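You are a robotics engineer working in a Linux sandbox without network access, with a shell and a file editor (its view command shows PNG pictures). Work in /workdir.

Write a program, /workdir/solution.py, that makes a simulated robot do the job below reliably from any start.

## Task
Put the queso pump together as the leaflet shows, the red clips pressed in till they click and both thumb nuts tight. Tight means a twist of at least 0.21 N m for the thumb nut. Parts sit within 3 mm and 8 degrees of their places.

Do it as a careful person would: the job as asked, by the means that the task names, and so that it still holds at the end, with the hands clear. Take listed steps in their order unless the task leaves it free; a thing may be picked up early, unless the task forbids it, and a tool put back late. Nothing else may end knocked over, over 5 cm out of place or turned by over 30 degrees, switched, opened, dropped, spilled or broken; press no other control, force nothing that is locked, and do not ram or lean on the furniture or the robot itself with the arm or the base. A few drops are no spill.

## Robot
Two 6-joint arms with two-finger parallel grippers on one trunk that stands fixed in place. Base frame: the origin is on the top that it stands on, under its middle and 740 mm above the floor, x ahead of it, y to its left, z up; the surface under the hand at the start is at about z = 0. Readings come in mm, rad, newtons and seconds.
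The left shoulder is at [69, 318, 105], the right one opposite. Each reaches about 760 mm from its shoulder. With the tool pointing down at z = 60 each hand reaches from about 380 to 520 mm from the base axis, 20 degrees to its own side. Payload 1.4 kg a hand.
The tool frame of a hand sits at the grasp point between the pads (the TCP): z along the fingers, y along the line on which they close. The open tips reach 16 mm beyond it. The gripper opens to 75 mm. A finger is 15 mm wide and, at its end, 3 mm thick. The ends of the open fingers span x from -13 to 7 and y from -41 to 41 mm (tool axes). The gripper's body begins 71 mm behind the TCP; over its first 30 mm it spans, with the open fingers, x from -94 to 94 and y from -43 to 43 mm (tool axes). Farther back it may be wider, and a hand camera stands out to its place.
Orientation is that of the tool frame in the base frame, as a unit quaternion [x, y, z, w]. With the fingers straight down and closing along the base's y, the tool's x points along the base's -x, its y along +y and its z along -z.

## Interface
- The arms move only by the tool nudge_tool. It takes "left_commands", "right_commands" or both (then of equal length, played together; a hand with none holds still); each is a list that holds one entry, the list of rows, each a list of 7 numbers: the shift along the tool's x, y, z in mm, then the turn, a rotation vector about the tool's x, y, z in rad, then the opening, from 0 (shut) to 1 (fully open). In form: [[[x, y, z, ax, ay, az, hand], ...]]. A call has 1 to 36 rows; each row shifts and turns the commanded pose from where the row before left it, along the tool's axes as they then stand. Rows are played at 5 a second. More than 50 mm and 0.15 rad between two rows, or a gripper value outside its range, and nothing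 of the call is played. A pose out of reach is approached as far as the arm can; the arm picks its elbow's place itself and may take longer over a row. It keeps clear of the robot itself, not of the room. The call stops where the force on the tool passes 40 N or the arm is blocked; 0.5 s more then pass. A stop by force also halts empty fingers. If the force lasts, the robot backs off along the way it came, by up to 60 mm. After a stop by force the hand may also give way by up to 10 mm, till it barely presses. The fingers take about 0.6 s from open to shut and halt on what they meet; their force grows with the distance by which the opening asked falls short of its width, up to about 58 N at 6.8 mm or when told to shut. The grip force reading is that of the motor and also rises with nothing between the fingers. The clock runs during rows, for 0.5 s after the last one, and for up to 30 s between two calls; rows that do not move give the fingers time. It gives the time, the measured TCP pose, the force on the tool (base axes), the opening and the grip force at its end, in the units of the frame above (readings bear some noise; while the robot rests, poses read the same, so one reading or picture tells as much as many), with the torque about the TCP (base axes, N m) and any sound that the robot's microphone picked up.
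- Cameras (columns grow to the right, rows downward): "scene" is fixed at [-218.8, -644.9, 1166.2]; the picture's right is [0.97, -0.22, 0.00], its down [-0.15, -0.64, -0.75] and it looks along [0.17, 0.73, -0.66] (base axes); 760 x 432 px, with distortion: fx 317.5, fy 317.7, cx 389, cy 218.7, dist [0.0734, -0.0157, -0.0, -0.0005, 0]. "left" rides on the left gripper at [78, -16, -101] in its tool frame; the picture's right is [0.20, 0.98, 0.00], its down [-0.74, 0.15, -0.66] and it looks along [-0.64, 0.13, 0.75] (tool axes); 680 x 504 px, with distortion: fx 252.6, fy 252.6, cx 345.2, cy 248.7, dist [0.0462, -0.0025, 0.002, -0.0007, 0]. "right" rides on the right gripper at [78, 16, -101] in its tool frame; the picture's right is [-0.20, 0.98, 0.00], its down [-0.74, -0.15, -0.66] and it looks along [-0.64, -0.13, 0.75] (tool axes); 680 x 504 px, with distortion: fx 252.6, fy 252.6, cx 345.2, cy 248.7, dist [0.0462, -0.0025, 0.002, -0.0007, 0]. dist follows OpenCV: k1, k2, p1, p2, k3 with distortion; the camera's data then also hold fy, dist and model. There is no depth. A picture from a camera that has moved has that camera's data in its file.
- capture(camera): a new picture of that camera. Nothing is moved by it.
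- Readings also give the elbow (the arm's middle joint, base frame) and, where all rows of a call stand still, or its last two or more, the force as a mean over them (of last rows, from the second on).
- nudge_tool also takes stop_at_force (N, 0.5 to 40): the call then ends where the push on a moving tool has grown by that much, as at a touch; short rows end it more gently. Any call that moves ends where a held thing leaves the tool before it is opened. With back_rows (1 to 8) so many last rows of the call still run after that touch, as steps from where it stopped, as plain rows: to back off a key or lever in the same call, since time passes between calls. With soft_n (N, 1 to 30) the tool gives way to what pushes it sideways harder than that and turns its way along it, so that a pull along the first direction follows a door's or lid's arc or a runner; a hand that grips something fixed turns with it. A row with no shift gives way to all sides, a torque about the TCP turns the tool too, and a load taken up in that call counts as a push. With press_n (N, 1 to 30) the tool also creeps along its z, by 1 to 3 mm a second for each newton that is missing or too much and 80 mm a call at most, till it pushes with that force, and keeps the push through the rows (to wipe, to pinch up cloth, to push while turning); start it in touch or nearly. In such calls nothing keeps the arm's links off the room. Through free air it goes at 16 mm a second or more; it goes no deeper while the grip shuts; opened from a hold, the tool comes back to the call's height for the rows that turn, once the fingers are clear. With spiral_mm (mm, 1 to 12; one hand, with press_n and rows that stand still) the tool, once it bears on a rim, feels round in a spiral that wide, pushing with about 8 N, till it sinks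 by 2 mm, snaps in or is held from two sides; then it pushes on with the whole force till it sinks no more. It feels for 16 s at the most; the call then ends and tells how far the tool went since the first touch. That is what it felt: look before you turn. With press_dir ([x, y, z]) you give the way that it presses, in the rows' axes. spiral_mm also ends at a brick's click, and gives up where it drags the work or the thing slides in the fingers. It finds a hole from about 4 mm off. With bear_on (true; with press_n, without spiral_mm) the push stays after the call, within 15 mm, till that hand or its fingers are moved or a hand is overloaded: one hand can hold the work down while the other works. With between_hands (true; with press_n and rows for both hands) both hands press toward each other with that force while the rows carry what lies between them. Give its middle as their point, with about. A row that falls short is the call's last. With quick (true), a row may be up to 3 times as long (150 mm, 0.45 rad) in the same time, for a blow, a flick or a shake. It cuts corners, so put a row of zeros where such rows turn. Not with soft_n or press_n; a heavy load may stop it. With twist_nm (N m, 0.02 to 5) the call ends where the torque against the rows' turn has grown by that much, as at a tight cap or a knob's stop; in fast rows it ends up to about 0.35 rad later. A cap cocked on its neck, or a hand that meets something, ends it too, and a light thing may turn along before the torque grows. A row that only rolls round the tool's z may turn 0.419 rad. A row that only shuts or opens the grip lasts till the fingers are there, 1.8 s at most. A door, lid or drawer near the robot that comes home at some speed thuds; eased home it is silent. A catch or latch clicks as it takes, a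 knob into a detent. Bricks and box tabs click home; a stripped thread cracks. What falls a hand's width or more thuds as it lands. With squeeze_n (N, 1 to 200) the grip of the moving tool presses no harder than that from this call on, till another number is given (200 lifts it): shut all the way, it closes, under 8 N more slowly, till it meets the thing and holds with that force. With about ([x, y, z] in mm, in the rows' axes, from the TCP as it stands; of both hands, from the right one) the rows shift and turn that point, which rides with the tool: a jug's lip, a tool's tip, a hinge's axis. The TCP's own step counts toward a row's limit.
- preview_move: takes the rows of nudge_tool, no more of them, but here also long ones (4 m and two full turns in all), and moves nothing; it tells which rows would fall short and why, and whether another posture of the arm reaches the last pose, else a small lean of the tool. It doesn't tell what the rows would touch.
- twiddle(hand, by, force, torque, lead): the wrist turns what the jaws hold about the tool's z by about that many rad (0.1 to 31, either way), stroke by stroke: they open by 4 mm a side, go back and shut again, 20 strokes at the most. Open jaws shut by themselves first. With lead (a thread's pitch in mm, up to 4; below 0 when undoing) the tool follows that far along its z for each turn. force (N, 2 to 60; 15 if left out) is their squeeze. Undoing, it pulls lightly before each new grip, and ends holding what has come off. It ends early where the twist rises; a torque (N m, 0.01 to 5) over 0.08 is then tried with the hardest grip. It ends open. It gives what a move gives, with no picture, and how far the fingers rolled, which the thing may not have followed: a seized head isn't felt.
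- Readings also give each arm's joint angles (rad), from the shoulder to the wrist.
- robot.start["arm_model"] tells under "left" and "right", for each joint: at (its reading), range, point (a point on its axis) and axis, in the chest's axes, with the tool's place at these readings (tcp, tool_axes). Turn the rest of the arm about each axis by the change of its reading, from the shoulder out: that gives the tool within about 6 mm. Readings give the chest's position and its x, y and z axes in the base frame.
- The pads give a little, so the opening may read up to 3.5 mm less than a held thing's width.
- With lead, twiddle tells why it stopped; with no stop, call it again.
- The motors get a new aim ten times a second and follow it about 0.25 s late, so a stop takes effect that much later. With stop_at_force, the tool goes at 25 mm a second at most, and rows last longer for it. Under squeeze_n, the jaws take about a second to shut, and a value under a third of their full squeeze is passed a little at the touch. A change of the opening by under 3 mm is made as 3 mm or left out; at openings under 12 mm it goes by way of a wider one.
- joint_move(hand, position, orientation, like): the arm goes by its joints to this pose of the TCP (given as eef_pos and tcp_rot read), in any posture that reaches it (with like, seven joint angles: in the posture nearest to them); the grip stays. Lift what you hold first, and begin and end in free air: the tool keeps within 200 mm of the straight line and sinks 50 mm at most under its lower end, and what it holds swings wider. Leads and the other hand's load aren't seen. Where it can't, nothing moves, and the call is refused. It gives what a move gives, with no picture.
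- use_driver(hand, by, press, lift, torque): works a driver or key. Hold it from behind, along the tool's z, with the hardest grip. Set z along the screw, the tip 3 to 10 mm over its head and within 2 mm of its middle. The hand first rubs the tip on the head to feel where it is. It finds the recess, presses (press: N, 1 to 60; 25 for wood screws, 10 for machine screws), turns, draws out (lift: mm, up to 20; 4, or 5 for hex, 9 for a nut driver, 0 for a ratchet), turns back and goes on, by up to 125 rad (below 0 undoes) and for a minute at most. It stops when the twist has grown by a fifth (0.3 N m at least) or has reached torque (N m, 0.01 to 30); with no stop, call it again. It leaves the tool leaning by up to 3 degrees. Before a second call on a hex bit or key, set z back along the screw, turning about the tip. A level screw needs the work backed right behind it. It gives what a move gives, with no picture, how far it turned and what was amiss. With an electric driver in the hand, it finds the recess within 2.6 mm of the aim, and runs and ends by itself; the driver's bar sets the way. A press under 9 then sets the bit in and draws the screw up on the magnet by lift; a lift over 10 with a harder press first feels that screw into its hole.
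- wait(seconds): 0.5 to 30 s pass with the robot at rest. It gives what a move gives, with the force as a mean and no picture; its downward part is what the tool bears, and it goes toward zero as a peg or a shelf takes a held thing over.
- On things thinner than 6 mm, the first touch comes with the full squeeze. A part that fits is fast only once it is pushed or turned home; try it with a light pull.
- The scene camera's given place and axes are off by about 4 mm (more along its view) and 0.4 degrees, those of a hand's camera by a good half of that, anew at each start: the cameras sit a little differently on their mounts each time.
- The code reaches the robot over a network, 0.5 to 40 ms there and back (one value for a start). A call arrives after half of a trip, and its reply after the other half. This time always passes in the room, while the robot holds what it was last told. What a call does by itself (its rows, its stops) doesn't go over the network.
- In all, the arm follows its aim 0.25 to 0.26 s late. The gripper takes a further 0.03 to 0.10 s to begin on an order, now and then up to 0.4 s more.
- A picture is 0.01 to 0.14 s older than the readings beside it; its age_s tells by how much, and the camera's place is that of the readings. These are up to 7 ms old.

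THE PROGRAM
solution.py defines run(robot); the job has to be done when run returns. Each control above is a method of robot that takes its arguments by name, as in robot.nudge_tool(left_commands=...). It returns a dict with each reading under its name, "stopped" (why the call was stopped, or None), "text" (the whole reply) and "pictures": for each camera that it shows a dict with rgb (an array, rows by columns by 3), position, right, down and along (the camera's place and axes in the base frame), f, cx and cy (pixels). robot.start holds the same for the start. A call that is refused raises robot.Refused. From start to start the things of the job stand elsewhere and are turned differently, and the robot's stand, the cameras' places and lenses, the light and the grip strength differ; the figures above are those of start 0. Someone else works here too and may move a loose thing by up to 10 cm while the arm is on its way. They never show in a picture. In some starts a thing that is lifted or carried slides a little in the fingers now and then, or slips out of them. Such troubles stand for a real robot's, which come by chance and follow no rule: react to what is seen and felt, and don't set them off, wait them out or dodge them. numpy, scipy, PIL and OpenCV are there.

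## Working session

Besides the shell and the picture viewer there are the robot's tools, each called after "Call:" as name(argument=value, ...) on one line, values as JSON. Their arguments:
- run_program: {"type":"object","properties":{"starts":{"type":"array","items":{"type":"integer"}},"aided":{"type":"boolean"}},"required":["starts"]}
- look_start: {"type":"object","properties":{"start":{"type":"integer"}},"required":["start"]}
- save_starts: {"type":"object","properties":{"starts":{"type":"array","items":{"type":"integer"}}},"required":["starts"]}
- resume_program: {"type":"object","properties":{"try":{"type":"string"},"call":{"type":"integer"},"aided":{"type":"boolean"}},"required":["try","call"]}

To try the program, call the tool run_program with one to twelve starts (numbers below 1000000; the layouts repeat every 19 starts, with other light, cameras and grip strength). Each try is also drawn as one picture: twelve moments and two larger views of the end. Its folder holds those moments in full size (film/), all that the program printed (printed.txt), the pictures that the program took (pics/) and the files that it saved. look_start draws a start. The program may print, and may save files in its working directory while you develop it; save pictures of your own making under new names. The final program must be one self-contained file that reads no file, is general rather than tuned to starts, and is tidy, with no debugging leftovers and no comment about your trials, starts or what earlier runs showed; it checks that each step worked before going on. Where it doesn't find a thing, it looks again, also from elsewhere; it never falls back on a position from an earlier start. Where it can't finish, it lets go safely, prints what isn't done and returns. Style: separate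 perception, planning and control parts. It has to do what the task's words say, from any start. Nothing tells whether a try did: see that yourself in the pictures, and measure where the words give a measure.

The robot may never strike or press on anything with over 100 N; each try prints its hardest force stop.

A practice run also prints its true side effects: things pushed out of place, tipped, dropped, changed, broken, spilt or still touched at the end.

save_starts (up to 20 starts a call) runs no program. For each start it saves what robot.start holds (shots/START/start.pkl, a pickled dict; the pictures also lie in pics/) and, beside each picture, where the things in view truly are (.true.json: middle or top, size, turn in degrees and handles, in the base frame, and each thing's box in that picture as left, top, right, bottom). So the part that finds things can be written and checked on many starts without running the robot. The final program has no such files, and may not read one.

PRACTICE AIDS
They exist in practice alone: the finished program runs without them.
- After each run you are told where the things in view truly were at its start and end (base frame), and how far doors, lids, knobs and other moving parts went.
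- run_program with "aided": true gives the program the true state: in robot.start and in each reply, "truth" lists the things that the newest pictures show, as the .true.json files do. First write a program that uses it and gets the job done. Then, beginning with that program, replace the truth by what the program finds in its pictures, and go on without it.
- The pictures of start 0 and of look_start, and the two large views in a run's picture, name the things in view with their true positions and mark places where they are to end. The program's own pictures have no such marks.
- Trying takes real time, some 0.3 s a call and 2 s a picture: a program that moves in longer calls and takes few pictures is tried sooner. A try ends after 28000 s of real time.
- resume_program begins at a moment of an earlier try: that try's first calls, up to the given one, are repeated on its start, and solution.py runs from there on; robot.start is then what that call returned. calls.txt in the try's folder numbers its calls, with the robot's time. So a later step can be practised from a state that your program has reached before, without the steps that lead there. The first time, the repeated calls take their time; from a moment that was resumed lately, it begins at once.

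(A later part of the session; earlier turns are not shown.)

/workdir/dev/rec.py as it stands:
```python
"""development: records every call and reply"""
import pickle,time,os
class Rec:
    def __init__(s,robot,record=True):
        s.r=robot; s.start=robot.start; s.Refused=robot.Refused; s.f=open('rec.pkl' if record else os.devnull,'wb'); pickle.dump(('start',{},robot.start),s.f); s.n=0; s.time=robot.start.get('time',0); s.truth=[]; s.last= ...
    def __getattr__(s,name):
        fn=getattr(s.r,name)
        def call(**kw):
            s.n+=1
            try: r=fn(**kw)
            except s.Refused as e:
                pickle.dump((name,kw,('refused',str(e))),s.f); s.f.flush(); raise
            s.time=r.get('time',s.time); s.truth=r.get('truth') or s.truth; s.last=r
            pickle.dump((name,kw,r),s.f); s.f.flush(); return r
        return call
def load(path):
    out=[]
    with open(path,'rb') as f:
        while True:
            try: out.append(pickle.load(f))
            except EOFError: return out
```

```bash
cd /workdir; cat src/56_pushing* src/85_handling*
```

```text
# ----------------------------------------------------------------------------------------------
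# Planning: pushing a part out of a place where no grasp reaches it
# ----------------------------------------------------------------------------------------------

@dataclass
class Push:
    """An arm's fingertips go through some poses, from beside a part, and move it by a shift."""
    cost: float
    side: str
    tools: np.ndarray
    opening: float
    shift: np.ndarray

    BEARING = 4.0                    # how far below a part's top the fingertips aim when they drag it


def pushes(planner, part, beside, count=8):
    """Some good ways to push a part to where it is easier to take.

    The planner's terrain lacks the part; the navigators in beside have it in theirs.
    """
    shifts = clear_shifts(planner, part)
    if not len(shifts):
        return []
    yaws = np.array([0, -30, 30, 45] if part.kind.alike else [0]) * DEG
    ends = np.array([moved(part.pose, np.r_[yaw * Z, by], part.middle) for by in shifts for yaw in yaws])
    ends = planner.site.settled(part.kind, ends)
    costs = np.min([Reaches(navigator, part.kind, ends, part.kind.grasps, 25, 40 * DEG).by_pose(0)
                    for navigator in planner.navigators.values()], axis=0)
    costs = np.minimum(costs, 6).reshape(-1, len(yaws)).mean(1) + norm(shifts, axis=1) / 150
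    room = norm((part.middle + shifts)[:, None, :2] - PILLARS, axis=2).min(1)
    costs += np.maximum(160 - room, 0) / 20
    found = []
    for index in np.argsort(costs)[:24]:
        way = (planner.terrain, part, shifts[index])
        for extra, track in enumerate((track_behind(*way), track_on_top(*way, 0.0), track_on_top(*way, 0.4))):
            for side, navigator in planner.navigators.items():
                if track is not None and (best := push_along(navigator, beside[side], part, track)):
                    found.append(Push(best[0] + costs[index] + extra, side, *best[1:], shifts[index]))
        if len(found) >= count:
            break
    return found


def clear_shifts(planner, part):
    """The shifts by which a part can slide without meeting anything or climbing the board's edge."""
    site, terrain, shifts = planner.site, planner.terrain, []
    for way in lifted(ring(1, yaw_of(site.board) + around(24)), 0):
        for length in (25, 50, 80, 110, 140):
            poses = shift(np.outer(np.linspace(0, length, 12), way)) @ part.pose
            depths, skin = site.depth(part.kind, poses), apply(poses[2:], part.kind.skin)
            climb = (depths - np.minimum.accumulate(depths)).max()
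            if climb < 3 and terrain.height_near(skin, 2).max() < BOARD_TOP + 2:
                shifts.append(length * way)
    return np.array(shifts)


def track_behind(terrain, part, by):
    """The way of a fingertip that comes up from behind a part and pushes it; None if it would pass over it."""
    way, skin = unit(by), apply(part.pose, part.kind.skin)
    in_line = skin[np.abs((skin - part.middle) @ np.cross(Z, way)) < 11]
    track = part.middle + np.outer(np.linspace(-16, norm(by), 9) + ((in_line - part.middle) @ way).min(), way)
    floor = np.maximum.accumulate(terrain.height_near(track, 10)[::-1])[::-1]
    track[:, 2] = np.r_[floor[0], floor[:-1]] + 3
    return track if track[0, 2] < in_line[:, 2].max() - 5 and track[-1, 2] < terrain.height_near(track[-1] + 15 * way, 0) + 8 else None


def track_on_top(terrain, part, by, off_centre):
    """The way of a fingertip that bears on top of a part, on the side away from the robot, and drags it."""
    skin, outward = apply(part.pose, part.kind.skin), min(part.middle[:2] - PILLARS, key=norm)
    spot = part.middle + off_centre * part.kind.body.radius * unit(np.r_[outward, 0])
    top = skin[norm((skin - spot)[:, :2], axis=1) < 9, 2].max()
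    track = spot + np.outer(np.r_[0, np.linspace(0, 1, 8)], by)
    track[:, 2] = np.maximum(top + np.r_[3, np.full(8, -Push.BEARING)], terrain.height_near(track, 10) + 2)
    return track


def push_along(navigator, beside, part, track):
    """The best poses in which fingertips can go along a track: upright, a little apart and side by side."""
    way = unit((track[-1] - track[0]) * (1, 1, 0))
    overlap = max(apply(part.pose, part.kind.skin)[:, 2].max() - track[0, 2], 0) * (track[0, 2] <= track[1, 2])
    leans = turn(Z, around(18))[:, None] @ turn(Y, np.arange(10, 61, 10) * DEG) @ turn(Z, -around(18))[:, None]
    turns = (np.vstack([np.eye(4)[None], *leans])[:, None] @ turn(Z, around(24)) @ DOWN).reshape(-1, 4, 4)
    lean, in_file = np.pi - tilt_of(turns), np.abs(turns[:, :3, 1] @ way)
    tools = shift(track[:, None] + np.outer(6 * np.sin(lean), Z)) @ turns @ shift(-FINGERTIP)
    farther_back = overlap * (0.3 * in_file + np.maximum(turns[:, :3, 2] @ way / np.cos(lean), 0))
    tools[0] = shift(np.outer(-farther_back, way)) @ tools[0]
    postures = navigator.model.solve(np.array([shift(25 * way_up(tools[0])) @ tools[0], *tools]))
    costs = (lean / (40 * DEG)) ** 2 + in_file + 0.04 / np.maximum(navigator.model.room(postures).min(0), 0.03)
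    for opening, gap, to_robot, cost in ((10, 4, 5, 0.0), (6, 2, 3, 1.0), (6, 2, -3, 5.0)):
        free = navigator.in_reach(postures).all(0)
        for index, station in enumerate(postures):
            free[free] = (beside if index < 1 + (overlap > 0) else navigator).free(station[free], opening, gap, 0.5, to_robot=to_robot)
        if free.any():
            best = np.where(free, costs, np.inf).argmin()
            return costs[best] + cost, tools[:, best], opening
    return None
# ----------------------------------------------------------------------------------------------
# Job: taking a part, putting it down, putting it in
# ----------------------------------------------------------------------------------------------

class Handling:
    """Does things with parts, and keeps the site's record of them true."""

    HOVER = 3.5
    HARDEST = 200

    def __init__(self, crew):
        self.crew, self.site = crew, crew.site
        self.last_seen = None        # where a part was when it went missing
        self.tried = []              # poses of the tool from which nothing has come

    def tries_like(self, tool):
        return sum(norm(step_between(other, tool, FINGERTIP) * (90, 90, 90, 1, 1, 1)) < 45 for other in self.tried)

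    def best_of(self, reaches):
        """The cheapest reach; those like earlier tries count as dearer."""
        return min(reaches, key=lambda reach: reach.cost + 1.5 * self.tries_like(reach.tool), default=None)

    def choose(self, parts, sides=None):
        """The part that is easiest to take and put in, and the reach for it if there is any."""
        crew = self.crew
        owners = {reach: part for part in parts for reach in crew.planner(part.kind, part).picks(part.pose, sides, crew.working)}
        reach = self.best_of(owners)
        return owners.get(reach, parts[0]), reach

    def lose(self, part, place):
        self.site.parts.remove(part)
        self.last_seen = place

    def look_again(self, part, pictures, twins=False):
        if pictures and not follow_part(part, pictures, self.site, twins):
            self.lose(part, part.middle)
            raise Setback('it is not where it was')

    def inspect(self, part):
        """Looks at a part from two sides, so as to be sure how it lies."""
        facing = part.pose[:3, 0] if part.kind is CLIP else Z
        part.close_ups = self.crew.look_around(apply(part.pose, part.kind.skin[::5]), 2, part, facing=facing)
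        self.look_again(part, part.close_ups, twins=True)

    def fetch(self, kind):
        """Takes a loose part, or does what it needs first: a close look, or a push."""
        part, reach = self.choose(self.site.loose(kind))
        failures = sum(norm(apply(tool, FINGERTIP) - part.middle) < kind.body.radius + 10 for tool in self.tried)
        awkward = not reach or reach.opening - reach.grasp.width < 6 or failures > 2
        if part.close_ups is None and (awkward or failures or kind.twins or not kind.rests_flat(part.pose)):
            self.inspect(part)
        elif awkward and (push := self.choose_push(part)):
            self.push(part, push)
        elif reach:
            self.pick(part, reach)
        else:
            part.close_ups = None
            raise Setback('no grasp reaches it, and it cannot be pushed')

    def choose_push(self, part):
        options = pushes(self.crew.planner(part.kind, part), part, self.crew.planner(part.kind).navigators)
        return min(options, key=lambda push: push.cost + 1.5 * self.tries_like(push.tools[0]), default=None)

    def push(self, part, push):
        """Pushes a part to a roomier place, where it has to be looked for anew."""
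        crew, arm = self.crew, self.crew.arms[push.side]
        self.tried.append(push.tools[0])
        crew.go_above(arm, push.tools[0], 30, push.opening)
        land(arm, push.tools[0], 25)
        self.lose(part, part.middle + push.shift)
        postures = arm.model.solve(push.tools)
        arm.follow(postures, 0.12, rest=1)
        arm.follow(postures[-2:-1], 0.2)
        crew.rise(arm)

    def pick(self, part, reach):
        """Takes a loose part, after a last look at it from just above."""
        crew, kind = self.crew, part.kind
        arm, pictures = crew.arms[reach.side], [] if kind.rests_flat(part.pose) else list(part.close_ups or ())
        self.tried.append(reach.tool)
        for _ in range(3):
            crew.go_above(arm, reach.tool, 45, reach.opening)
            pictures.append(arm.picture())
            self.look_again(part, pictures)
            planned, (_, reach) = self.tried.pop(), self.choose([part], [arm.side])
            self.tried.append(reach.tool if reach else planned)
            if reach is None:
                raise Setback('the grasp does not fit')
            if norm(step_between(planned, reach.tool, FINGERTIP) * (60, 60, 60, 1, 1, 1)) < 16:
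                break
        else:
            crew.go_above(arm, reach.tool, 45, reach.opening)
        arm.opening, part.close_ups = reach.opening, None
        miss = land(arm, reach.tool, 25)
        if norm(miss) > 5:
            raise Setback(f'the fingers stop {norm(miss):.0f} mm from their place')
        arm.grip(0, kind.squeeze)
        width = arm.width
        if not -5.5 < width - reach.grasp.width < 3:
            arm.release(reach.opening)
            raise Setback(f'the fingers shut to {width:.0f} mm instead of {reach.grasp.width:.0f}')
        self.site.parts.remove(part)
        self.tried.pop()
        crew.held = Held(arm, kind, first_held(reach, kind, arm.picture()), replace(reach, seat=None, lift=1.5))
        crew.rise(arm)

    def check_grasp(self):
        """Looks at the part in the hand, which may have slid; gives the picture."""
        held = self.crew.held
        picture = held.arm.picture()
        grasp = follow_held(held.kind, held.grasp, picture)
        if grasp is None:
            raise Setback('it does not show between the fingers')
        held.grasp = grasp
        return picture

    def deliver(self, to_seat=True):
        """Takes the held part to its seat, or puts it down to be taken anew."""
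        held = self.crew.held
        if to_seat:
            self.check_grasp()
        reach = self.best_of(self.crew.planner(held.kind).places(held.arm, held.grasp, to_seat)) or held.origin
        self.tried.append(reach.tool)
        if reach.seat is None:
            self.put_down(reach)
        else:
            self.put_in(reach)
        self.tried.pop()

    def let_go(self, opening):
        held = self.crew.held
        part = Part(held.kind, held.pose)
        held.arm.release(opening)
        self.crew.held = None
        self.site.parts.append(part)
        self.crew.rise(held.arm)
        return part

    def put_down(self, reach):
        crew, held = self.crew, self.crew.held
        crew.go_above(held.arm, reach.tool, 20)
        held.grasp = follow_held(held.kind, held.grasp, held.arm.picture()) or held.grasp
        tool = shift((reach.lift - 0.5) * Z) @ reach.pose @ held.grasp.pose
        held.arm.follow(line_of(held.arm, tool, Z, (15, 10, 5, 0)), 0.1, rest=1)
        self.let_go(reach.opening).pose = reach.pose

    def line_up(self, reach):
        """Brings the held part exactly over its seat; gives the run-up and the tool's pose there."""
        crew, site, held = self.crew, self.site, self.crew.held
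        kind, arm = held.kind, held.arm
        up = site.housing[:3, 2]
        raised = shift((kind.entry + self.HOVER) * up)
        tool = raised @ reach.tool
        run_up = RunUp(arm, tool, up)
        crew.go(arm, run_up.start(tool))
        for _ in range(4):
            run_up.to(tool)
            picture = self.check_grasp()
            in_hand = [(kind.body, held.pose)]
            back = register(picture, site, in_hand)
            if kind is ROLLER:
                follow_rotor([picture], site, in_hand)
            wanted = kind.nearest_alike(raised @ back @ site.seat(kind, reach.seat), held.pose)
            tool = wanted @ held.grasp.pose
            miss = step_between(wanted, held.pose, kind.lowest(wanted))
            if norm(miss[3:]) > 15 or norm(miss[:3]) > 12 * DEG:
                raise Setback('it is no longer in line with its seat')
            if norm(miss[3:5]) < 0.8 and norm(miss[:3]) * kind.body.radius < 1.0 and abs(miss[5]) < 1.5:
                break
        return run_up, tool

    def put_in(self, reach):
        """Lowers the held part onto its seat, feeling how far it goes, and lets go of it."""
        held = self.crew.held
        kind, arm = held.kind, held.arm
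        run_up, tool = self.line_up(reach)
        way = kind.entry - (THREAD if kind is NUT else reach.lift)
        arm.sounds = ''
        left = way - run_up.insert(tool, self.HOVER, way)
        if left > (min(10, way - 12) if kind in (BUSH, ROTOR, ROLLER) else 2.5):
            raise Setback(f'it sticks {left:.0f} mm above its seat')
        if kind is CLIP:
            arm.grip(0, self.HARDEST)
            if not press(arm, -run_up.direction, apply(held.pose, kind.body.middle), 42):
                raise Setback('it does not click')
        part = self.let_go(min(reach.opening, held.grasp.width + 7) if kind is ROLLER else reach.opening)
        self.check_seat(part, reach.seat, THREAD * (kind is NUT))

    def look_at_seat(self, part, index, height=0.0):
        """Looks from several sides at a part that has been put in; gives its fit and its miss."""
        site, kind = self.site, part.kind
        part.seat, pictures = index, []
        part.pose = kind.nearest_alike(site.seat(kind, index) @ shift(height * Z), part.pose)
        for _ in range(2):
            skin = apply(part.pose, kind.skin)
            top = skin[skin[:, 2] > part.middle[2]]
            for picture in self.crew.look_around(top[::1 + len(top) // 30], 2, part, pictures):
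                register(picture, site)
                pictures.append(picture)
            fit = fit_at_seat(part, part.pose @ shift(-height * Z), pictures, site)
            miss = step_between(part.pose, fit.pose, kind.body.middle)
            seated = fit.support > 0.4 and norm(miss[3:5]) < 2.8 and miss[5] < 3.0 and norm(miss[:2]) < 6 * DEG
            if seated:
                break
        return seated, fit, miss

    def check_seat(self, part, index, height=0.0):
        """Notes a part as put in if it sits in its seat, or at a height over it."""
        seated, fit, miss = self.look_at_seat(part, index, height)
        if seated:
            part.pose = moved(part.pose, miss * (0, 0, 1, 1, 1, 0), place_of(part.pose))
        elif fit.support > 0.4:
            part.pose, part.seat = fit.pose, None
            raise Setback(f'it lies {norm(miss[3:]):.1f} mm and {norm(miss[:2]) / DEG:.0f} degrees from its seat')
        else:
            self.lose(part, part.middle)
            raise Setback('it does not show in its seat')

    def screw_down(self, nut):
        """Runs a nut down its stud and tightens it."""
        crew, site = self.crew, self.site
        if self.tried:
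            self.check_seat(nut, nut.seat, THREAD)
        side, opening, tools = crew.planner(NUT, nut).stroke(site.seat(NUT, nut.seat), crew.working)
        arm, planned = crew.arms[side], site.housing
        self.tried.append(tools[0])
        crew.go_above(arm, tools[0], 30, opening)
        change = register(arm.picture(), site) @ site.housing @ inverse(planned)
        if norm(step_between(np.eye(4), change, nut.middle)[3:]) > 8:
            raise Setback('its stud is not where it was')
        land(arm, change @ tools[0], 22)
        tight = Screwing(arm, change @ tools, opening, site.seat(NUT, nut.seat)).screw(THREAD / PITCH + 3)
        crew.rise(arm)
        if not tight:
            raise Setback('it does not get tight')
        if not self.look_at_seat(nut, nut.seat)[0]:
            raise Setback('it is tight, but does not show on the cover')
        nut.tight = True
```

```bash
cd /workdir; cat src/70_control* src/80_crew* src/90_job*
```

```text
# ----------------------------------------------------------------------------------------------
# Control
# ----------------------------------------------------------------------------------------------

class Arm:
    """Drives one arm along true joint angles, making up for its errors and its friction."""

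    LAG = np.array([4.0, 8.5, 8.0, 9.5, 9.0, 7.5]) * 1e-3      # behind the command, from friction
    DRAG = np.array([0, 0, 0, 0.09, 0.09, 0.09])               # s that the wrist trails the rest
    ROW_TIME, MOST_ROWS = 0.2, 36

    def __init__(self, robot, side):
        self.robot, self.side = robot, side
        start = robot.start
        tool = shift(start[side + '_eef_pos'])
        tool[:3, :3] = Rotation.from_quat(start[side + '_tcp_rot']).as_matrix()
        picture = Picture(start['pictures'][side])
        self.model = ArmModel(side, start['arm_model'][side]['range'], inverse(tool) @ picture.pose, picture)
        self.opening, self.sounds = FULL_OPENING, ''
        self.read(start)
        self.trust_reading()

    def read(self, reply):
        """Takes the motors' angles from a reply, sharpened by the finer reading of the TCP."""
        angles = np.array(reply[self.side + '_joint angles'])[READ_JOINTS]
        angles = (angles - UPRIGHT_READING) * MIRROR[self.side]
        miss = reply[self.side + '_eef_pos'] - FOOT[self.side] - place_of(link_frames(angles)[6])
        rates = jacobian(angles)[3:]
        self.motors = angles + np.linalg.solve(rates.T @ rates + 170 ** 2 * np.eye(6), rates.T @ miss)
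        self.width = reply[self.side + '_gripper_width']
        self.force = np.array(reply[self.side + '_wrist_force'])
        self.torque = np.array(reply[self.side + '_torque'])
        self.sounds += str(reply.get('heard', ''))
        self.reply = reply

    def trust_reading(self):
        """Takes the arm to be commanded to where it is."""
        self.command = self.motors.copy()
        self.aim, self.aimed_heading = self.joints, np.zeros(6)

    def trust_command(self):
        """Works out anew what the command aims at, after the model has changed."""
        motors = self.command - self.LAG * self.aimed_heading
        self.aim = motors + self.model.slip(motors, self.aimed_heading)

    @property
    def heading(self):
        return np.clip((self.command - self.motors) / self.LAG, -1, 1)

    @property
    def joints(self):
        return self.motors + self.model.slip(self.motors, self.heading)

    @property
    def tool(self):
        return self.model.tool(self.joints)

    def picture(self):
        shot = self.robot.capture(camera=self.side)['pictures'][self.side]
        return Picture(shot, self.model, self.motors, self.heading, self.width)

    def send(self, rows, **options):
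        try:
            self.read(self.robot.nudge_tool(**{self.side + '_commands': [rows]}, **options))
        except self.robot.Refused as refusal:
            return f'refused: {refusal}'
        return self.reply['stopped'] or ('fell short' if 'out of reach' in self.reply['text'] else None)

    def rows_to(self, commands):
        """The rows that take the commanded pose through these postures."""
        tools = link_frames(np.vstack([self.command, commands]))[6]
        rows = []
        for step in inverse(tools[:-1]) @ tools[1:]:
            count = int(max(norm(place_of(step)) / 49, norm(turn_of(step)) / 0.148)) + 1
            part = turn_of(step) / count
            for index in range(count):
                by = apply(turn(part, -index), place_of(step) / count)
                rows.append([*map(float, by), *map(float, part), self.opening / FULL_OPENING])
        return rows

    def commands_for(self, postures):
        """Motor commands that bring the true angles through postures, one in each row's time."""
        steps = np.diff(np.vstack([self.aim, postures]), axis=0)
        headings = []
        for step in steps:
            self.aimed_heading = np.clip(self.aimed_heading + step / 0.003, -1, 1)
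            headings.append(self.aimed_heading)
        self.aim, headings = postures[-1], np.array(headings)
        commands = postures - self.model.slip(postures - self.model.errors[:6], headings) + self.LAG * headings
        return commands + self.DRAG * np.vstack([steps[1:], np.zeros(6)]) / self.ROW_TIME

    def play(self, postures, rest=0):
        """Goes through postures, one to a row, then rests for some rows."""
        trail = np.vstack([self.aim, postures])
        commands = self.commands_for(trail[1:])
        commands = np.vstack([commands] + [commands[-1]] * rest)
        rows = self.rows_to(np.clip(commands, self.model.low + 0.004, self.model.high - 0.004))
        self.command = np.clip(commands[-1], self.model.low + 0.004, self.model.high - 0.004)
        for first in range(0, len(rows), self.MOST_ROWS):
            trouble = self.send(rows[first:first + self.MOST_ROWS])
            if trouble and 'left the tool' in trouble:
                self.trust_reading()
                raise Slipped('it has slipped in the fingers')
            if trouble:
                self.back_off(trail, trouble)
                raise Setback(f'the {self.side} arm was stopped: {trouble}')

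    def follow(self, path, speed=1.0, rest=0):
        """Goes along a path, easing in and out; speed is a share of the greatest."""
        path = between(np.vstack([self.aim, path]), 0.03)
        if len(path) > 1:
            tools = link_frames(path)[6]
            steps = inverse(tools[:-1]) @ tools[1:]
            rows = np.max([norm(place_of(steps), axis=1) / 42, norm(turn_of(steps), axis=1) / 0.125,
                           np.abs(np.diff(path, axis=0)).max(1) / 0.17], axis=0) / speed
            lengths = np.r_[0, np.cumsum(rows)]
            count = np.arange(1, int(lengths[-1]) + 4)
            paces = np.minimum(np.minimum(count, count[::-1]) / 3, 1)
            path = along(path, lengths, np.cumsum(paces) / paces.sum() * lengths[-1])
        self.play(path, rest=rest)

    def back_off(self, trail, trouble):
        """After a stop the command is unknown: sets it anew, and goes back a little along a trail."""
        if trouble != 'fell short':
            rise = link_frames(self.motors)[6][2, :3] * 6
            self.send([[*map(float, rise), 0, 0, 0, self.opening / FULL_OPENING]] * 3)
        self.anchor()
        reached = np.abs(trail - self.joints).max(1).argmin()
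        if trouble == 'fell short' and reached:
            commands = self.commands_for(trail[reached - 1::-1][:5])
            self.send(self.rows_to(commands)[:self.MOST_ROWS])
            self.anchor()

    def anchor(self):
        """Commands the arm to where it is read to be."""
        here = self.motors
        tool = shift(FOOT[self.side]) @ link_frames(here)[6]
        try:
            self.read(self.robot.joint_move(
                hand=self.side, position=place_of(tool).tolist(),
                orientation=Rotation.from_matrix(tool[:3, :3]).as_quat().tolist(),
                like=[float(angle) for angle in self.reply[self.side + '_joint angles']]))
        except self.robot.Refused:
            pass
        self.trust_reading()
        self.command = here

    def grip(self, opening, squeeze=None):
        """Opens the fingers to a width or, with a squeeze in N, shuts them on what lies between."""
        self.opening = float(np.clip(opening, 0, FULL_OPENING))
        self.send(self.rows_to([self.command] * 2), **({'squeeze_n': squeeze} if squeeze else {}))

    def release(self, opening):
        """Opens the fingers, and eases them again if they wedge between things."""
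        self.grip(max(opening, self.width + 6))
        if self.width < self.opening - 2:
            self.grip(self.width - 3)
# ----------------------------------------------------------------------------------------------
# Control: both arms at the site
# ----------------------------------------------------------------------------------------------

@dataclass
class Held:
    """A part in a hand."""
    arm: Arm
    kind: Kind
    grasp: Grasp
    origin: Reach

    @property
    def pose(self):
        return self.arm.tool @ inverse(self.grasp.pose)

    @property
    def load(self):
        return apply(inverse(self.grasp.pose), self.kind.skin)


class Crew:
    """The two arms at the site: one works while the other waits out of the way."""

    PARKED = {side: np.array([np.sign(foot[1]) * np.pi / 2, 0, -0.1, 1.35, 0, 0]) for side, foot in FOOT.items()}

    def __init__(self, robot, site):
        self.site = site
        self.arms = {side: Arm(robot, side) for side in FOOT}
        self.ready = []              # the arms that are calibrated
        self.working = None
        self.held = None

    def navigator(self, arm, without=None):
        """For an arm once it has its turn."""
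        others = [(other.model, self.PARKED[other.side] if other is self.working else other.aim)
                  for other in self.arms.values() if other is not arm]
        return Navigator(arm.model, Terrain(self.site, others, without))

    def planner(self, kind, without=None):
        return Planner(self.site, {arm.side: self.navigator(arm, without) for arm in self.ready}, kind)

    def park(self):
        if self.working:
            self.go(self.working, self.PARKED[self.working.side], FULL_OPENING)
            self.working = None

    def rise(self, arm, opening=0.0):
        """Lifts a hand till it has room to travel, even with its fingers so far open."""
        path = self.navigator(arm).ascent(arm.aim, max(opening, arm.width), self.held and self.held.load)
        if len(path) > 1:
            arm.follow(path, 0.35)

    def go(self, arm, posture, opening=None, rest=0):
        """Takes an arm to a posture, round all that is in the way."""
        if arm is not self.working:
            self.park()
            self.working = arm
        self.rise(arm, opening or 0.0)
        route = self.navigator(arm).route(arm.aim, posture, opening or arm.width, self.held and self.held.load)
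        arm.opening = opening or arm.opening
        arm.follow(route, 0.8 if self.held else 1.0, rest)

    def go_above(self, arm, tool, height, opening=None):
        self.go(arm, self.navigator(arm).above(tool, height, opening or arm.width), opening, rest=2)

    def pictures_from(self, arm, postures):
        pictures = []
        for posture in postures:
            try:
                self.go(arm, posture, None if self.held else FULL_OPENING, rest=2)
                pictures.append(arm.picture())
            except Setback as setback:
                print(setback)
        return pictures

    def look_at(self, points, eyes=(), without=None, facing=Z):
        """A picture of some points, by the working arm unless the other sees them much better."""
        screens, views = self.site.screens(points.mean(0), without), []
        for arm in [self.held.arm] if self.held else self.ready:
            cost, posture = next_view(self.navigator(arm), arm.aim, points, screens, eyes, facing)
            views.append((cost + 1.5 * (arm is not self.working), arm, posture))
        cost, arm, posture = min(views, key=lambda view: view[0])
        return self.pictures_from(arm, [posture]) if np.isfinite(cost) else []

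    def look_around(self, points, count, without=None, known=(), facing=Z):
        """Pictures of some points from several sides."""
        pictures = []
        for _ in range(count):
            pictures += self.look_at(points, [picture.eye for picture in [*known, *pictures]], without, facing)
        return pictures
# ----------------------------------------------------------------------------------------------
# Job: the leaflet's steps
# ----------------------------------------------------------------------------------------------

class Job:
    """Goes through the steps in their order, and tries a step again after a setback."""

    MOST_MOVES = 45
    MOST_SETBACKS = 16

    def __init__(self, crew):
        self.crew, self.site, self.handling = crew, crew.site, Handling(crew)

    def assemble(self):
        for kind in STEPS:
            while self.left_to_do(kind):
                self.advance(kind)

    def left_to_do(self, kind):
        slack = [part for part in self.site.parts if part.kind is NUT is kind and part.seat is not None and not part.tight]
        return len(self.site.open_seats(kind)) * (1 + (kind is NUT)) + len(slack)

    def advance(self, kind):
        """Gets one more part into its seat, or one more nut tight."""
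        before, setbacks, in_this_grasp, astray = self.left_to_do(kind), 0, 0, False
        self.handling.tried = []
        for _ in range(self.MOST_MOVES):
            try:
                if astray:
                    find_housing_again(self.crew)
                    astray = False
                else:
                    self.next_move(kind, to_seat=in_this_grasp < 3)
            except Setback as setback:
                print(f'{kind.name}: {setback}')
                astray = astray or isinstance(setback, Astray)
                setbacks, in_this_grasp = setbacks + 1, in_this_grasp + 1
                self.regain()
            if self.left_to_do(kind) < before and not astray:
                return
            if setbacks > self.MOST_SETBACKS:
                break
            in_this_grasp *= self.crew.held is not None
        raise Lost(f'the {kind.name} could not be put in')

    def next_move(self, kind, to_seat):
        handling = self.handling
        slack = [part for part in self.site.parts if part.kind is NUT and part.seat is not None and not part.tight]
        if slack:
            handling.screw_down(slack[0])
        elif self.crew.held:
            handling.deliver(to_seat)
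        elif self.site.loose(kind) and handling.last_seen is None:
            handling.fetch(kind)
        else:
            last_seen, handling.last_seen = handling.last_seen, None
            if not hunt(self.crew, kind, last_seen, []) and not self.site.loose(kind):
                raise Lost(f'the {kind.name} is nowhere in view')

    def regain(self):
        """Gets the hand clear after a setback, and notes where a part has slipped out of it."""
        crew, held = self.crew, self.crew.held
        try:
            if held:
                held.arm.grip(0, held.kind.squeeze)
            if held and held.arm.width < min(held.grasp.width - 7, 8):
                self.handling.last_seen, crew.held = place_of(held.pose), None
            if crew.working:
                crew.rise(crew.working)
        except Setback as setback:
            print(setback)

    def withdraw(self):
        """Puts down what is still held, and takes the hands away."""
        for _ in range(4):
            try:
                if self.crew.held:
                    self.handling.deliver(to_seat=False)
                return self.crew.park()
            except Setback as setback:
                print(setback)
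                self.regain()

    def report(self):
        undone = [kind.name for kind in STEPS if self.left_to_do(kind)]
        print('not done: ' + ', '.join(undone) if undone else 'done: the pump is together and both nuts are tight')


def run(robot):
    try:
        job = Job(Crew(robot, Site(find_board(robot))))
    except Setback as setback:
        return print(f'nothing is done: {setback}')
    try:
        survey(job.crew)
        job.assemble()
    except (Setback, Lost) as trouble:
        print(trouble)
    job.withdraw()
    job.report()
```

```bash
cd /workdir; cat src/50_terrain* dev/watch.py dev/hook.py dev/h_job.py dev/h_near.py
```

```text
# ----------------------------------------------------------------------------------------------
# Planning: free space and paths
# ----------------------------------------------------------------------------------------------

class Terrain:
    """The height of everything that a hand must stay above, on a grid of 1 mm."""

    CORNER = np.array([-250.0, -950.0])
    CELLS = (1100, 1900)

    UNSEEN = 135.0

    def __init__(self, site, arms=(), without=None):
        """arms holds a model and a posture for each arm that is in the way."""
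        self.heights = np.full(self.CELLS, self.UNSEEN, 'f4')
        self.widened = {}
        if site.surveyed:
            known = apply(site.board, lifted(rectangle(-800, 600, -540, 540), 0))[:, :2] - self.CORNER
            cv2.fillConvexPoly(self.heights, known[:, ::-1].astype('i4'), 0)
            for body, pose in [(BOARD, site.board)] + site.bodies(without):
                self.add(body, pose)
            for outline, top in site.heaps:
                self.add_prism(outline, top)
        doubt = 4 if site.surveyed else 40
        depth, half_width, height = LEAFLET.corners.max(0)
        for x in np.arange(0, depth, 6):
            strip = rectangle(x - doubt, depth + 60, -half_width - doubt, half_width + doubt)
            self.add_prism(apply(site.leaflet, lifted(strip, 0))[:, :2], BOARD_TOP + (x + 6) * height / depth)
        self.add_disc(np.zeros(2), MAST, 900)
        for foot in FOOT.values():
            self.add_disc(foot, 42, 75)
            self.add_prism(foot[:2] + rectangle(-36, 36, -98, 98), 55)
        for model, joints in arms:
            places = place_of(model.foot @ np.array(link_frames(joints)))
            for start, end, radius in zip(places[1:], places[2:], (42, 42, 60, 60, 100)):
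                self.add_prism(np.vstack([ring(radius, around(16), place[:2]) for place in (start, end)]), 900)

    def add(self, body, pose):
        for corners in body.solids:
            corners = apply(pose, corners)
            self.add_prism(corners[:, :2], corners[:, 2].max())

    def add_disc(self, centre, radius, top):
        self.add_prism(ring(radius, around(16), centre[:2]), top)

    def add_prism(self, corners, top):
        cells = corners - self.CORNER - 0.5
        low = np.clip(cells.min(0).astype(int) - 1, 0, self.CELLS)
        high = np.clip(cells.max(0).astype(int) + 3, 0, self.CELLS)
        window = self.heights[low[0]:high[0], low[1]:high[1]]
        if window.size:
            outline = cv2.convexHull(np.round((cells - low)[:, ::-1] * 16).astype('i4'))
            np.maximum(window, cv2.fillConvexPoly(np.zeros_like(window), outline, float(top), shift=4), out=window)

    def height_near(self, points, radius):
        """The greatest height within a radius of each point."""
        cell = 1 if radius < 5 else 2 if radius < 14 else 5
        if radius not in self.widened:
            pooled = cv2.dilate(self.heights, np.ones((cell, cell)), anchor=(0, 0))[::cell, ::cell]
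            size = 2 * round(radius / cell) + 1
            self.widened[radius] = cv2.dilate(pooled, cv2.getStructuringElement(cv2.MORPH_ELLIPSE, (size, size)))
        heights = self.widened[radius]
        rows, columns = (np.clip(((points[..., axis] - self.CORNER[axis]) / cell).astype('i4'), 0, size - 1)
                         for axis, size in enumerate(heights.shape))
        return heights[rows, columns]

    def clears(self, points, beside, above):
        """Whether all points of each set keep these gaps."""
        return (points[..., 2] > self.height_near(points, beside) + above).all(-1)


@lru_cache(maxsize=None)
def hand_points(side, opening):
    """Points on a hand: close together on the ends of the fingers, farther apart on the rest."""
    ends = fingers_body(opening, FINGER[:4]).skin(3.0)
    rest = hand_body(opening, FINGER[3:])
    camera = Body()
    lens = np.array([78, -16 if side == 'left' else 16, -101])
    housing = np.vstack([lifted(rectangle(-21, 21, -21, 21), z) for z in (0, -23)])
    camera.solid(apply(shift(lens) @ turn(Y, -40 * DEG), housing), lifted(rectangle(0, 6, -20, 20), -110))
    return ends.astype('f4'), np.vstack([rest.skin(12.0), camera.skin(12.0)]).astype('f4')


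def gap_to_robot(side, joints, hand):
    """For each posture, how far the points of a hand stay from the room that the robot's body claims."""
    frames = link_frames(joints)
    x, y, z = np.moveaxis(apply((inverse(frames[1]) @ frames[6]).astype('f4'), hand), -1, 0)
    along_arm = np.clip(z, -10, LINKS[2, 2])
    upper_arm = np.sqrt(x ** 2 + y ** 2 + (z - along_arm) ** 2) - np.interp(along_arm, (30, 80), (48, 41))
    x, y, z = np.moveaxis(apply(frames[6].astype('f4'), hand) + FOOT[side], -1, 0)
    ahead, outward = x - FOOT[side][0], np.abs(y) - abs(FOOT[side][1])
    feet = np.max([np.abs(ahead) - 43, np.abs(outward) - 113, z - 70], axis=0)
    other_arm = np.where(y * FOOT[side][1] < 0, np.hypot(ahead, outward - LINKS[1, 0]) - 48, np.inf)
    return np.min([upper_arm, feet, other_arm, np.hypot(x, y) - MAST], axis=(0, -1))


class Navigator:
    """Tells for one arm which postures are free, and finds paths between them."""

    TRANSIT = 14
    RISE = 10.0

    def __init__(self, model, terrain):
        self.model, self.terrain = model, terrain

    def free(self, joints, opening, gap, above=None, load=None, to_robot=None):
        """For each posture, whether the hand and the points of its load keep a gap to all else."""
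        above, to_robot = gap if above is None else above, to_robot or 2.5 + gap / 2
        frames = [(self.model.foot @ frame).astype('f4') for frame in link_frames(joints)]
        wrist = np.stack([apply(frames[2], (150, 0, 40)), place_of(frames[3]), place_of(frames[4]),
                          apply(frames[4], (0, 0, 55))], axis=1)
        ends, rest = hand_points(self.model.side, round(opening))
        free = self.terrain.clears(wrist, 42, 40)
        for points, beside, over in ((rest, gap + 6, above + 2), (ends, gap, above), (load, gap + 2, above)):
            if points is not None and free.any():
                turns = np.swapaxes(frames[6][free, :3, :3], 1, 2)
                points = points.astype('f4') @ turns + frames[6][free, None, :3, 3]
                free[free] = self.terrain.clears(points, beside, over)
        free[free] = self.elbow_room(joints[free], opening) > to_robot
        return free

    def elbow_room(self, joints, opening):
        """The hand's gap to the robot's body.  The robot judges that by its motors, and halts if there is none."""
        model, gaps = self.model, np.full(len(joints), 99.0)
        near = norm(place_of(model.tool(joints))[:, None, :2] - PILLARS, axis=2).min(1) < 290 if len(joints) else []
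        if np.any(near):
            ends, rest = hand_points(model.side, round(opening))
            hand = np.vstack([ends[::12], rest[::2]])
            gaps[near] = np.minimum(gap_to_robot(model.side, joints[near] - model.errors[:6], hand),
                                    gap_to_robot(model.side, joints[near], hand) + 6)
        return gaps

    def in_reach(self, joints, room=0.05):
        """Whether postures keep off the joints' limits, and the wrist off the arm's own axis."""
        with np.errstate(invalid='ignore'):
            pitches = np.cumsum(joints[..., 1:4], -1)
            out = (LINKS[1, 0] + LINKS[2, 2] * np.sin(pitches[..., 0]) + LINKS[3, 0] * np.cos(pitches[..., 1])
                   + LINKS[3, 2] * np.sin(pitches[..., 1]) + LINKS[4, 0] * np.cos(pitches[..., 2]))
            return (self.model.room(joints) > room) & (out > 45) & (joints[..., 2] > -1.05)

    def above(self, tool, height, opening):
        """The posture at a height over a pose, or as near to that as the arm gets."""
        postures = self.model.solve(shift(np.outer(np.arange(0, height + 1, 5), way_up(tool))) @ tool)
        postures = postures[:max(np.cumprod(self.in_reach(postures, 0.03)).sum(), 1)]
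        gaps = self.elbow_room(postures, opening)
        return postures[np.cumprod(gaps >= min(gaps[0], 4)).sum() - 1]

    def aloft(self, postures, opening, gap, load):
        """Whether postures are fit to travel in: free, and above any part that was moved unseen."""
        tips = apply(self.model.tool(postures), FINGERTIP)
        return tips[:, 2].min() > BOARD_TOP + 26 + gap and self.free(postures, opening, gap, load=load).all()

    def ascent(self, joints, opening, load):
        """Postures that lead up from one, and aside if need be, until there is room to travel."""
        path = [joints]
        while len(path) < 25:
            if self.aloft(path[-1][None], opening, self.TRANSIT, load):
                return path
            path.append(self.step_up(path[-1], opening, load))
        for by in (20, 40, 70):
            for count in range(4, len(path), 3):
                aside = self.model.solve(shift(lifted(ring(by, around(8)), 0)) @ self.model.tool(path[count]))
                for posture in aside[self.in_reach(aside, 0.02)]:
                    if self.aloft(np.array([posture]), opening, self.TRANSIT, load):
                        return path[:count + 1] + [posture]
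        return path[:8]

    def step_up(self, joints, opening, load):
        """A posture a little higher, and farther from the robot's body if that is close."""
        tool = self.model.tool(joints)
        higher = self.model.solve(shift(self.RISE * way_up(tool)) @ tool)
        if not self.in_reach(higher, 0.02):
            higher = self.model.raised(joints, self.RISE)
        if self.elbow_room(higher[None], opening)[0] > 3 + self.TRANSIT / 2:
            return higher
        aside = self.model.solve(shift(lifted(ring(self.RISE, around(8)), self.RISE / 2)) @ tool)
        aside = aside[self.in_reach(aside, 0.02)]
        options = np.vstack([higher, aside[self.free(aside, opening, 3, load=load)]])
        return options[self.elbow_room(options, opening).argmax()]

    def passable(self, path, opening, load):
        postures = between(np.array(path), 0.04)
        return (self.model.room(postures) > 0).all() and self.aloft(postures, opening, self.TRANSIT - 4, load)

    def route(self, start, goal, opening, load=None):
        """A path of postures that rises from the start and comes straight down on the goal."""
        up, down = self.ascent(start, opening, load), self.ascent(goal, opening, load)
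        for vias in self.detours(up[-1], down[-1]):
            if self.passable([up[-1], *vias, down[-1]], opening, load):
                return np.array(up + vias + down[::-1])
        raise Setback('no free path for the ' + self.model.side + ' arm')

    def detours(self, start, goal):
        """Ever longer ways round whatever lies between two postures."""
        yield []
        for height in (25, 50, 80, 120, 170):
            first, middle, last = (self.model.raised(q, height) for q in (start, (start + goal) / 2, goal))
            yield from ([middle], [first], [last], [first, last], [first, middle, last])
        chance = np.random.default_rng(0)
        for _ in range(300):
            aloft = np.array([0, -0.3, 0.2, 1.1, 0, 0]) + chance.normal(0, 0.3, 6)
            first, last = (np.r_[q[0], aloft[1:5], q[5]] for q in (start, goal))
            lift = chance.uniform(0, 80)
            yield [self.model.raised(start, lift), first, last, self.model.raised(goal, lift)]


def way_up(tools):
    """The steepest direction in which fingers can leave what lies between them."""
    closing = tools[..., :3, 1]
    return unit(Z - closing * closing[..., 2:])


def between(path, step):
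    """A path of postures with more of them put in, so that no joint moves by more than a step."""
    lengths = np.r_[0, np.cumsum(np.abs(np.diff(path, axis=0)).max(1))]
    return along(path, lengths, np.union1d(lengths, np.arange(0, lengths[-1], step)))


def along(path, lengths, stations):
    return np.column_stack([np.interp(stations, lengths, angles) for angles in path.T])
# what the development hook logs
def on_follow_part(r,part,pictures,site,twins=False): s.say(' follow_part',part.kind.name,r,sup(2),part.middle.round(1),f'tilt {tilt_of(part.pose)/DEG:.0f}',s.overlay('part',pictures[-1],[(part.kind.body,part.pose)]))
s.wrap('follow_part',on_follow_part)
def on_first(r,reach,kind,pic): s.say(' first_held',sup(),st(inverse(reach.grasp.pose),inverse(r.pose),kind.body.middle),f'w {pic.opening:.1f}',s.overlay('first',pic,[(kind.body,pic.tool@inverse(r.pose))]))
s.wrap('first_held',on_first)
def on_held(r,kind,grasp,pic): s.say(' follow_held',sup(2),r and st(inverse(grasp.pose),inverse(r.pose),kind.body.middle),f'w {pic.opening:.1f}',s.overlay('held',pic,[(kind.body,pic.tool@inverse((r or grasp).pose)),(HOUSING,s.job.site.housing)],45))
s.wrap('follow_held',on_held)
s.wrap('follow_housing',lambda r,pic,site,held=(): s.say('  housing',sup(),st(site.housing,r,70*Z)))
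s.wrap('land',lambda r,*a: s.say(' land miss',r.round(1)))
def on_seat(r,part,seat,pictures,site):
    kind=part.kind
    s.say(' at seat',kind.name,f'{r.support:.2f}',st(part.pose,r.pose,kind.body.middle),[s.overlay('seat',p,[(kind.body,r.pose)]) for p in pictures])
    s.save((part,seat,pictures,site),'seat_'+kind.name)
s.wrap('fit_at_seat',on_seat)
def reach_text(r): return r and f'{r.side} cost {r.cost:.1f} seat {r.seat} w {r.grasp.width:.0f}/{r.opening:.0f} at {place_of(r.tool).round()} lean {180-tilt_of(r.tool)/DEG:.0f}'
s.wrap('choose',lambda r,*a: s.say('choose',r[0].kind.name,reach_text(r[1])),'Handling')
s.wrap('places',lambda r,*a: s.say('places',len(r),r and reach_text(r[0])),'Planner')
def on_run(r,self,tool,*a,**k): s.say('  run',a,'tip miss',st(tool,self.arm.tool,FINGERTIP),'F',self.arm.force)
for n in ('to','down'): s.wrap(n,on_run,'RunUp')
s.wrap('wiggle',lambda r,self,*a: s.say('  wiggle',a,place_of(self.arm.tool).round(1),'F',self.arm.force),'RunUp')
def on_send(r,self,rows,**k):
    extra={a:b for a,b in self.reply.items() if 'sound' in a or 'hear' in a}
    if r or extra: s.say('  reply',r,extra)
s.wrap('send',on_send,'Arm')
s.wrap('advance',lambda r,self,kind: (s.say('DONE',kind.name),s.save(self,kind.name)),'Job')
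s.wrap('pick',lambda r,self,part,reach: s.save(s.job,'picked_'+part.kind.name),'Handling')
s.wrap('__init__',lambda r,self,*a: setattr(s,'job',self),'Job')
s.wrap('inspect',lambda r,self,part: (s.say('inspected',part.kind.name,[s.overlay('insp',p,[(part.kind.body,part.pose)]) for p in part.close_ups or ()]),s.save(s.job,'insp_'+part.kind.name)),'Handling')
def on_push(r,self,part,push): t=f'push {part.kind.name} {part.middle.round()} by {push.shift.round()} c{push.cost:.1f} lean {180-tilt_of(push.tools[0])/DEG:.0f} z{apply(push.tools,FINGERTIP)[[0,1,-1],2].round()}'; s.say('PUSHED',t); s.notes.append(t)
s.wrap('push',on_push,'Handling')
s.wrap('hunt',lambda r,crew,kind,last,*a: s.say('hunt',kind.name,last if last is None else last.round(),r,r and crew.site.parts[-1].middle.round()))
s.pictures=[]
s.wrap('calibrate',lambda r,*a: s.pictures.extend(r))
def on_survey(r,crew):
    s.job.pictures=s.pictures; s.save(s.job,'survey'); site=crew.site; s.job.pictures=[]
    s.say('housing',place_of(site.housing).round(1),f'{yaw_of(site.housing)/DEG:.1f}','parts',[(p.kind.name,p.middle.round().tolist()) for p in site.parts])
s.wrap('survey',on_survey)
gb=Screwing.go_back
def go_back(self): s.say(f'  twist {self.twist:.2f} span {self.span/DEG:.0f}'); gb(self)
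Screwing.go_back=go_back
s.wrap('tighten',lambda r,self: s.say('  tighten',r),'Screwing')
s.wrap('press',lambda r,arm,*a: s.say('  press',r))
"""development: logging, overlays and checkpoints around the program whose globals are G"""
import sys,os,pickle,time,traceback,io,json
import numpy as np,cv2
from rec import Rec
from mont import gam,up,flip
np.set_printoptions(precision=2,suppress=True,linewidth=200)
class Dev:
    def __init__(s,G,robot,record=False):
        s.G=G; s.robot=Rec(robot,record); s.out=sys.stdout; s.log=open('log.txt','w',buffering=1); s.n=0; s.t0=time.time(); s.notes=[]; s.job=None
        os.makedirs('ov',exist_ok=True)
        def pr(*a):
            m=' '.join(map(str,a)); s.notes.append(f'[{s.robot.n}] '+m); s.say('!!',m)
        G['print']=pr
        s.patch()
    def say(s,*a): print(f'[{s.robot.n} {s.robot.time:.0f}s]',*a,file=s.log)
    def overlay(s,tag,pic,items,margin=25):
        im=gam(np.ascontiguousarray(pic.rgb[:,:,::-1]),.7); U=[pic.edges_of(b,T)[1] for b,T in items]; A=np.vstack(U[:1]+[np.zeros((0,2))])
        if not len(A): A=np.array([[0,0],pic.size])
        c=(A.min(0)+A.max(0))/2; h=(A.max(0)-A.min(0)).max()/2+margin; lo=np.maximum(c-h,0).astype(int); hi=(c+h).astype(int); im=im[lo[1]:hi[1],lo[0]:hi[0]]
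        f=400/max(im.shape[:2]); im=up(im,f)
        for u,col in zip(U,((0,255,0),(255,0,255),(0,255,255),(255,255,0))):
            for a,b in (u-lo+.5)*f-.5: cv2.circle(im,(int(a*16),int(b*16)),11,col,-1,cv2.LINE_AA,4)
        im=flip(im); s.n+=1; cv2.putText(im,f'{s.n} {tag}',(4,14),0,.5,(0,255,255)); cv2.imwrite(f'ov/{s.n:03d}.jpg',im); return f'ov{s.n}'
    def wrap(s,name,after,owner=None):
        fn=getattr(s.G[owner],name) if owner else s.G[name]
        def w(*a,**k):
            r=fn(*a,**k)
            try: after(r,*a,**k)
            except Exception: s.say('hook error',traceback.format_exc())
            return r
        setattr(s.G[owner],name,w) if owner else s.G.__setitem__(name,w)
    def patch(s):
        G=s.G; g=type('g',(),G); DEG=G['DEG']
        def st(a,b,p): 
            d=G['step_between'](a,b,p); return f'{d[3:].round(1)} {(d[:3]/DEG).round(1)}deg'
        s.st=st
        s.wrap('fit_edges',lambda r,*a,**k: s.__dict__.setdefault('fits',[]).append(r) or s.fits.__delitem__(slice(0,-12)))
        sup=lambda n=1:' '.join(f'{f.support:.2f}/{f.length:.0f}' for f in s.fits[-n:])
        s.sup=sup
        exec(open('/workdir/dev/watch.py').read(),dict(G,G=G,s=s,st=st,sup=sup))
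    # checkpoints
    def named(s):
        G=s.G; d={k:v for k,v in G.items() if isinstance(v,(G['Kind'],G['Body']))}
        d.update({k+'.body':v.body for k,v in list(d.items()) if isinstance(v,G['Kind'])}); d['robot']=s.robot
        d.update({'class '+k:v for k,v in G.items() if isinstance(v,type) and v.__module__==G['Kind'].__module__}); return d
    def save(s,obj,tag):
        ids={id(v):k for k,v in s.named().items()}
        class Pk(pickle.Pickler):
            def persistent_id(p,o): return ids.get(id(o))
            def reducer_override(p,o):
                if type(o).__name__=='Job' and tag!='survey': return (_new,(type(o),),dict(o.__dict__,pictures=[]))
                if type(o).__name__ in CL and not isinstance(o,type): return (_new,(type(o),),o.__dict__)
                return NotImplemented
        CL={k[6:] for k in s.named() if k.startswith('class ')}
        with open(f'ck_{s.robot.n:04d}_{tag}.pkl','wb') as f: Pk(f).dump(obj)
    def load(s,path):
        names=s.named()
        class Un(pickle.Unpickler):
            def persistent_load(p,k): return names[k]
        s.robot.n=int(os.path.basename(path).split('_')[1])
        return Un(open(path,'rb')).load()
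    def guard(s,fn):
        try: fn()
        except Exception: s.notes.append(' '.join(traceback.format_exc().split('\n')[-5:])[-300:]); s.say(traceback.format_exc())
        print(f'sim {s.robot.time:.0f}s real {time.time()-s.t0:.0f}s cpu {time.process_time():.0f}s calls {s.robot.n}; '+' | '.join(s.notes)[:700],file=s.out)
def _new(c): return c.__new__(c)
import sys; sys.path.insert(0,'/workdir/dev')
import hook
real_run=run
def run(robot):
    dev=hook.Dev(globals(),robot); dev.guard(lambda: real_run(dev.robot))
import sys; sys.path.insert(0,'/workdir/dev')
import hook
def near(robot):
    job=Job(Crew(robot,Site(find_board(robot)))); survey(job.crew); site=job.site
    part=min([p for p in site.parts if p.kind in (CLIP,NUT,ROLLER)],key=lambda p:norm(p.middle[:2]-PILLARS[:2],axis=1).min()); kind=part.kind
    for p in site.loose(kind):
        if p is not part: p.seat=-1
    job.left_to_do=lambda k: int(job.crew.held is None)
    job.next_move=lambda kind,to_seat: job.handling.fetch(kind) if site.loose(kind) and job.handling.last_seen is None else (hunt(job.crew,kind,job.handling.last_seen,[],3),setattr(job.handling,'last_seen',None))
    job.MOST_MOVES=22; job.MOST_SETBACKS=6
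    try: job.advance(kind); print('HELD',kind.name)
    except Lost as e: print(e)
    job.withdraw()
def run(robot):
    dev=hook.Dev(globals(),robot); dev.guard(lambda: near(dev.robot))
```

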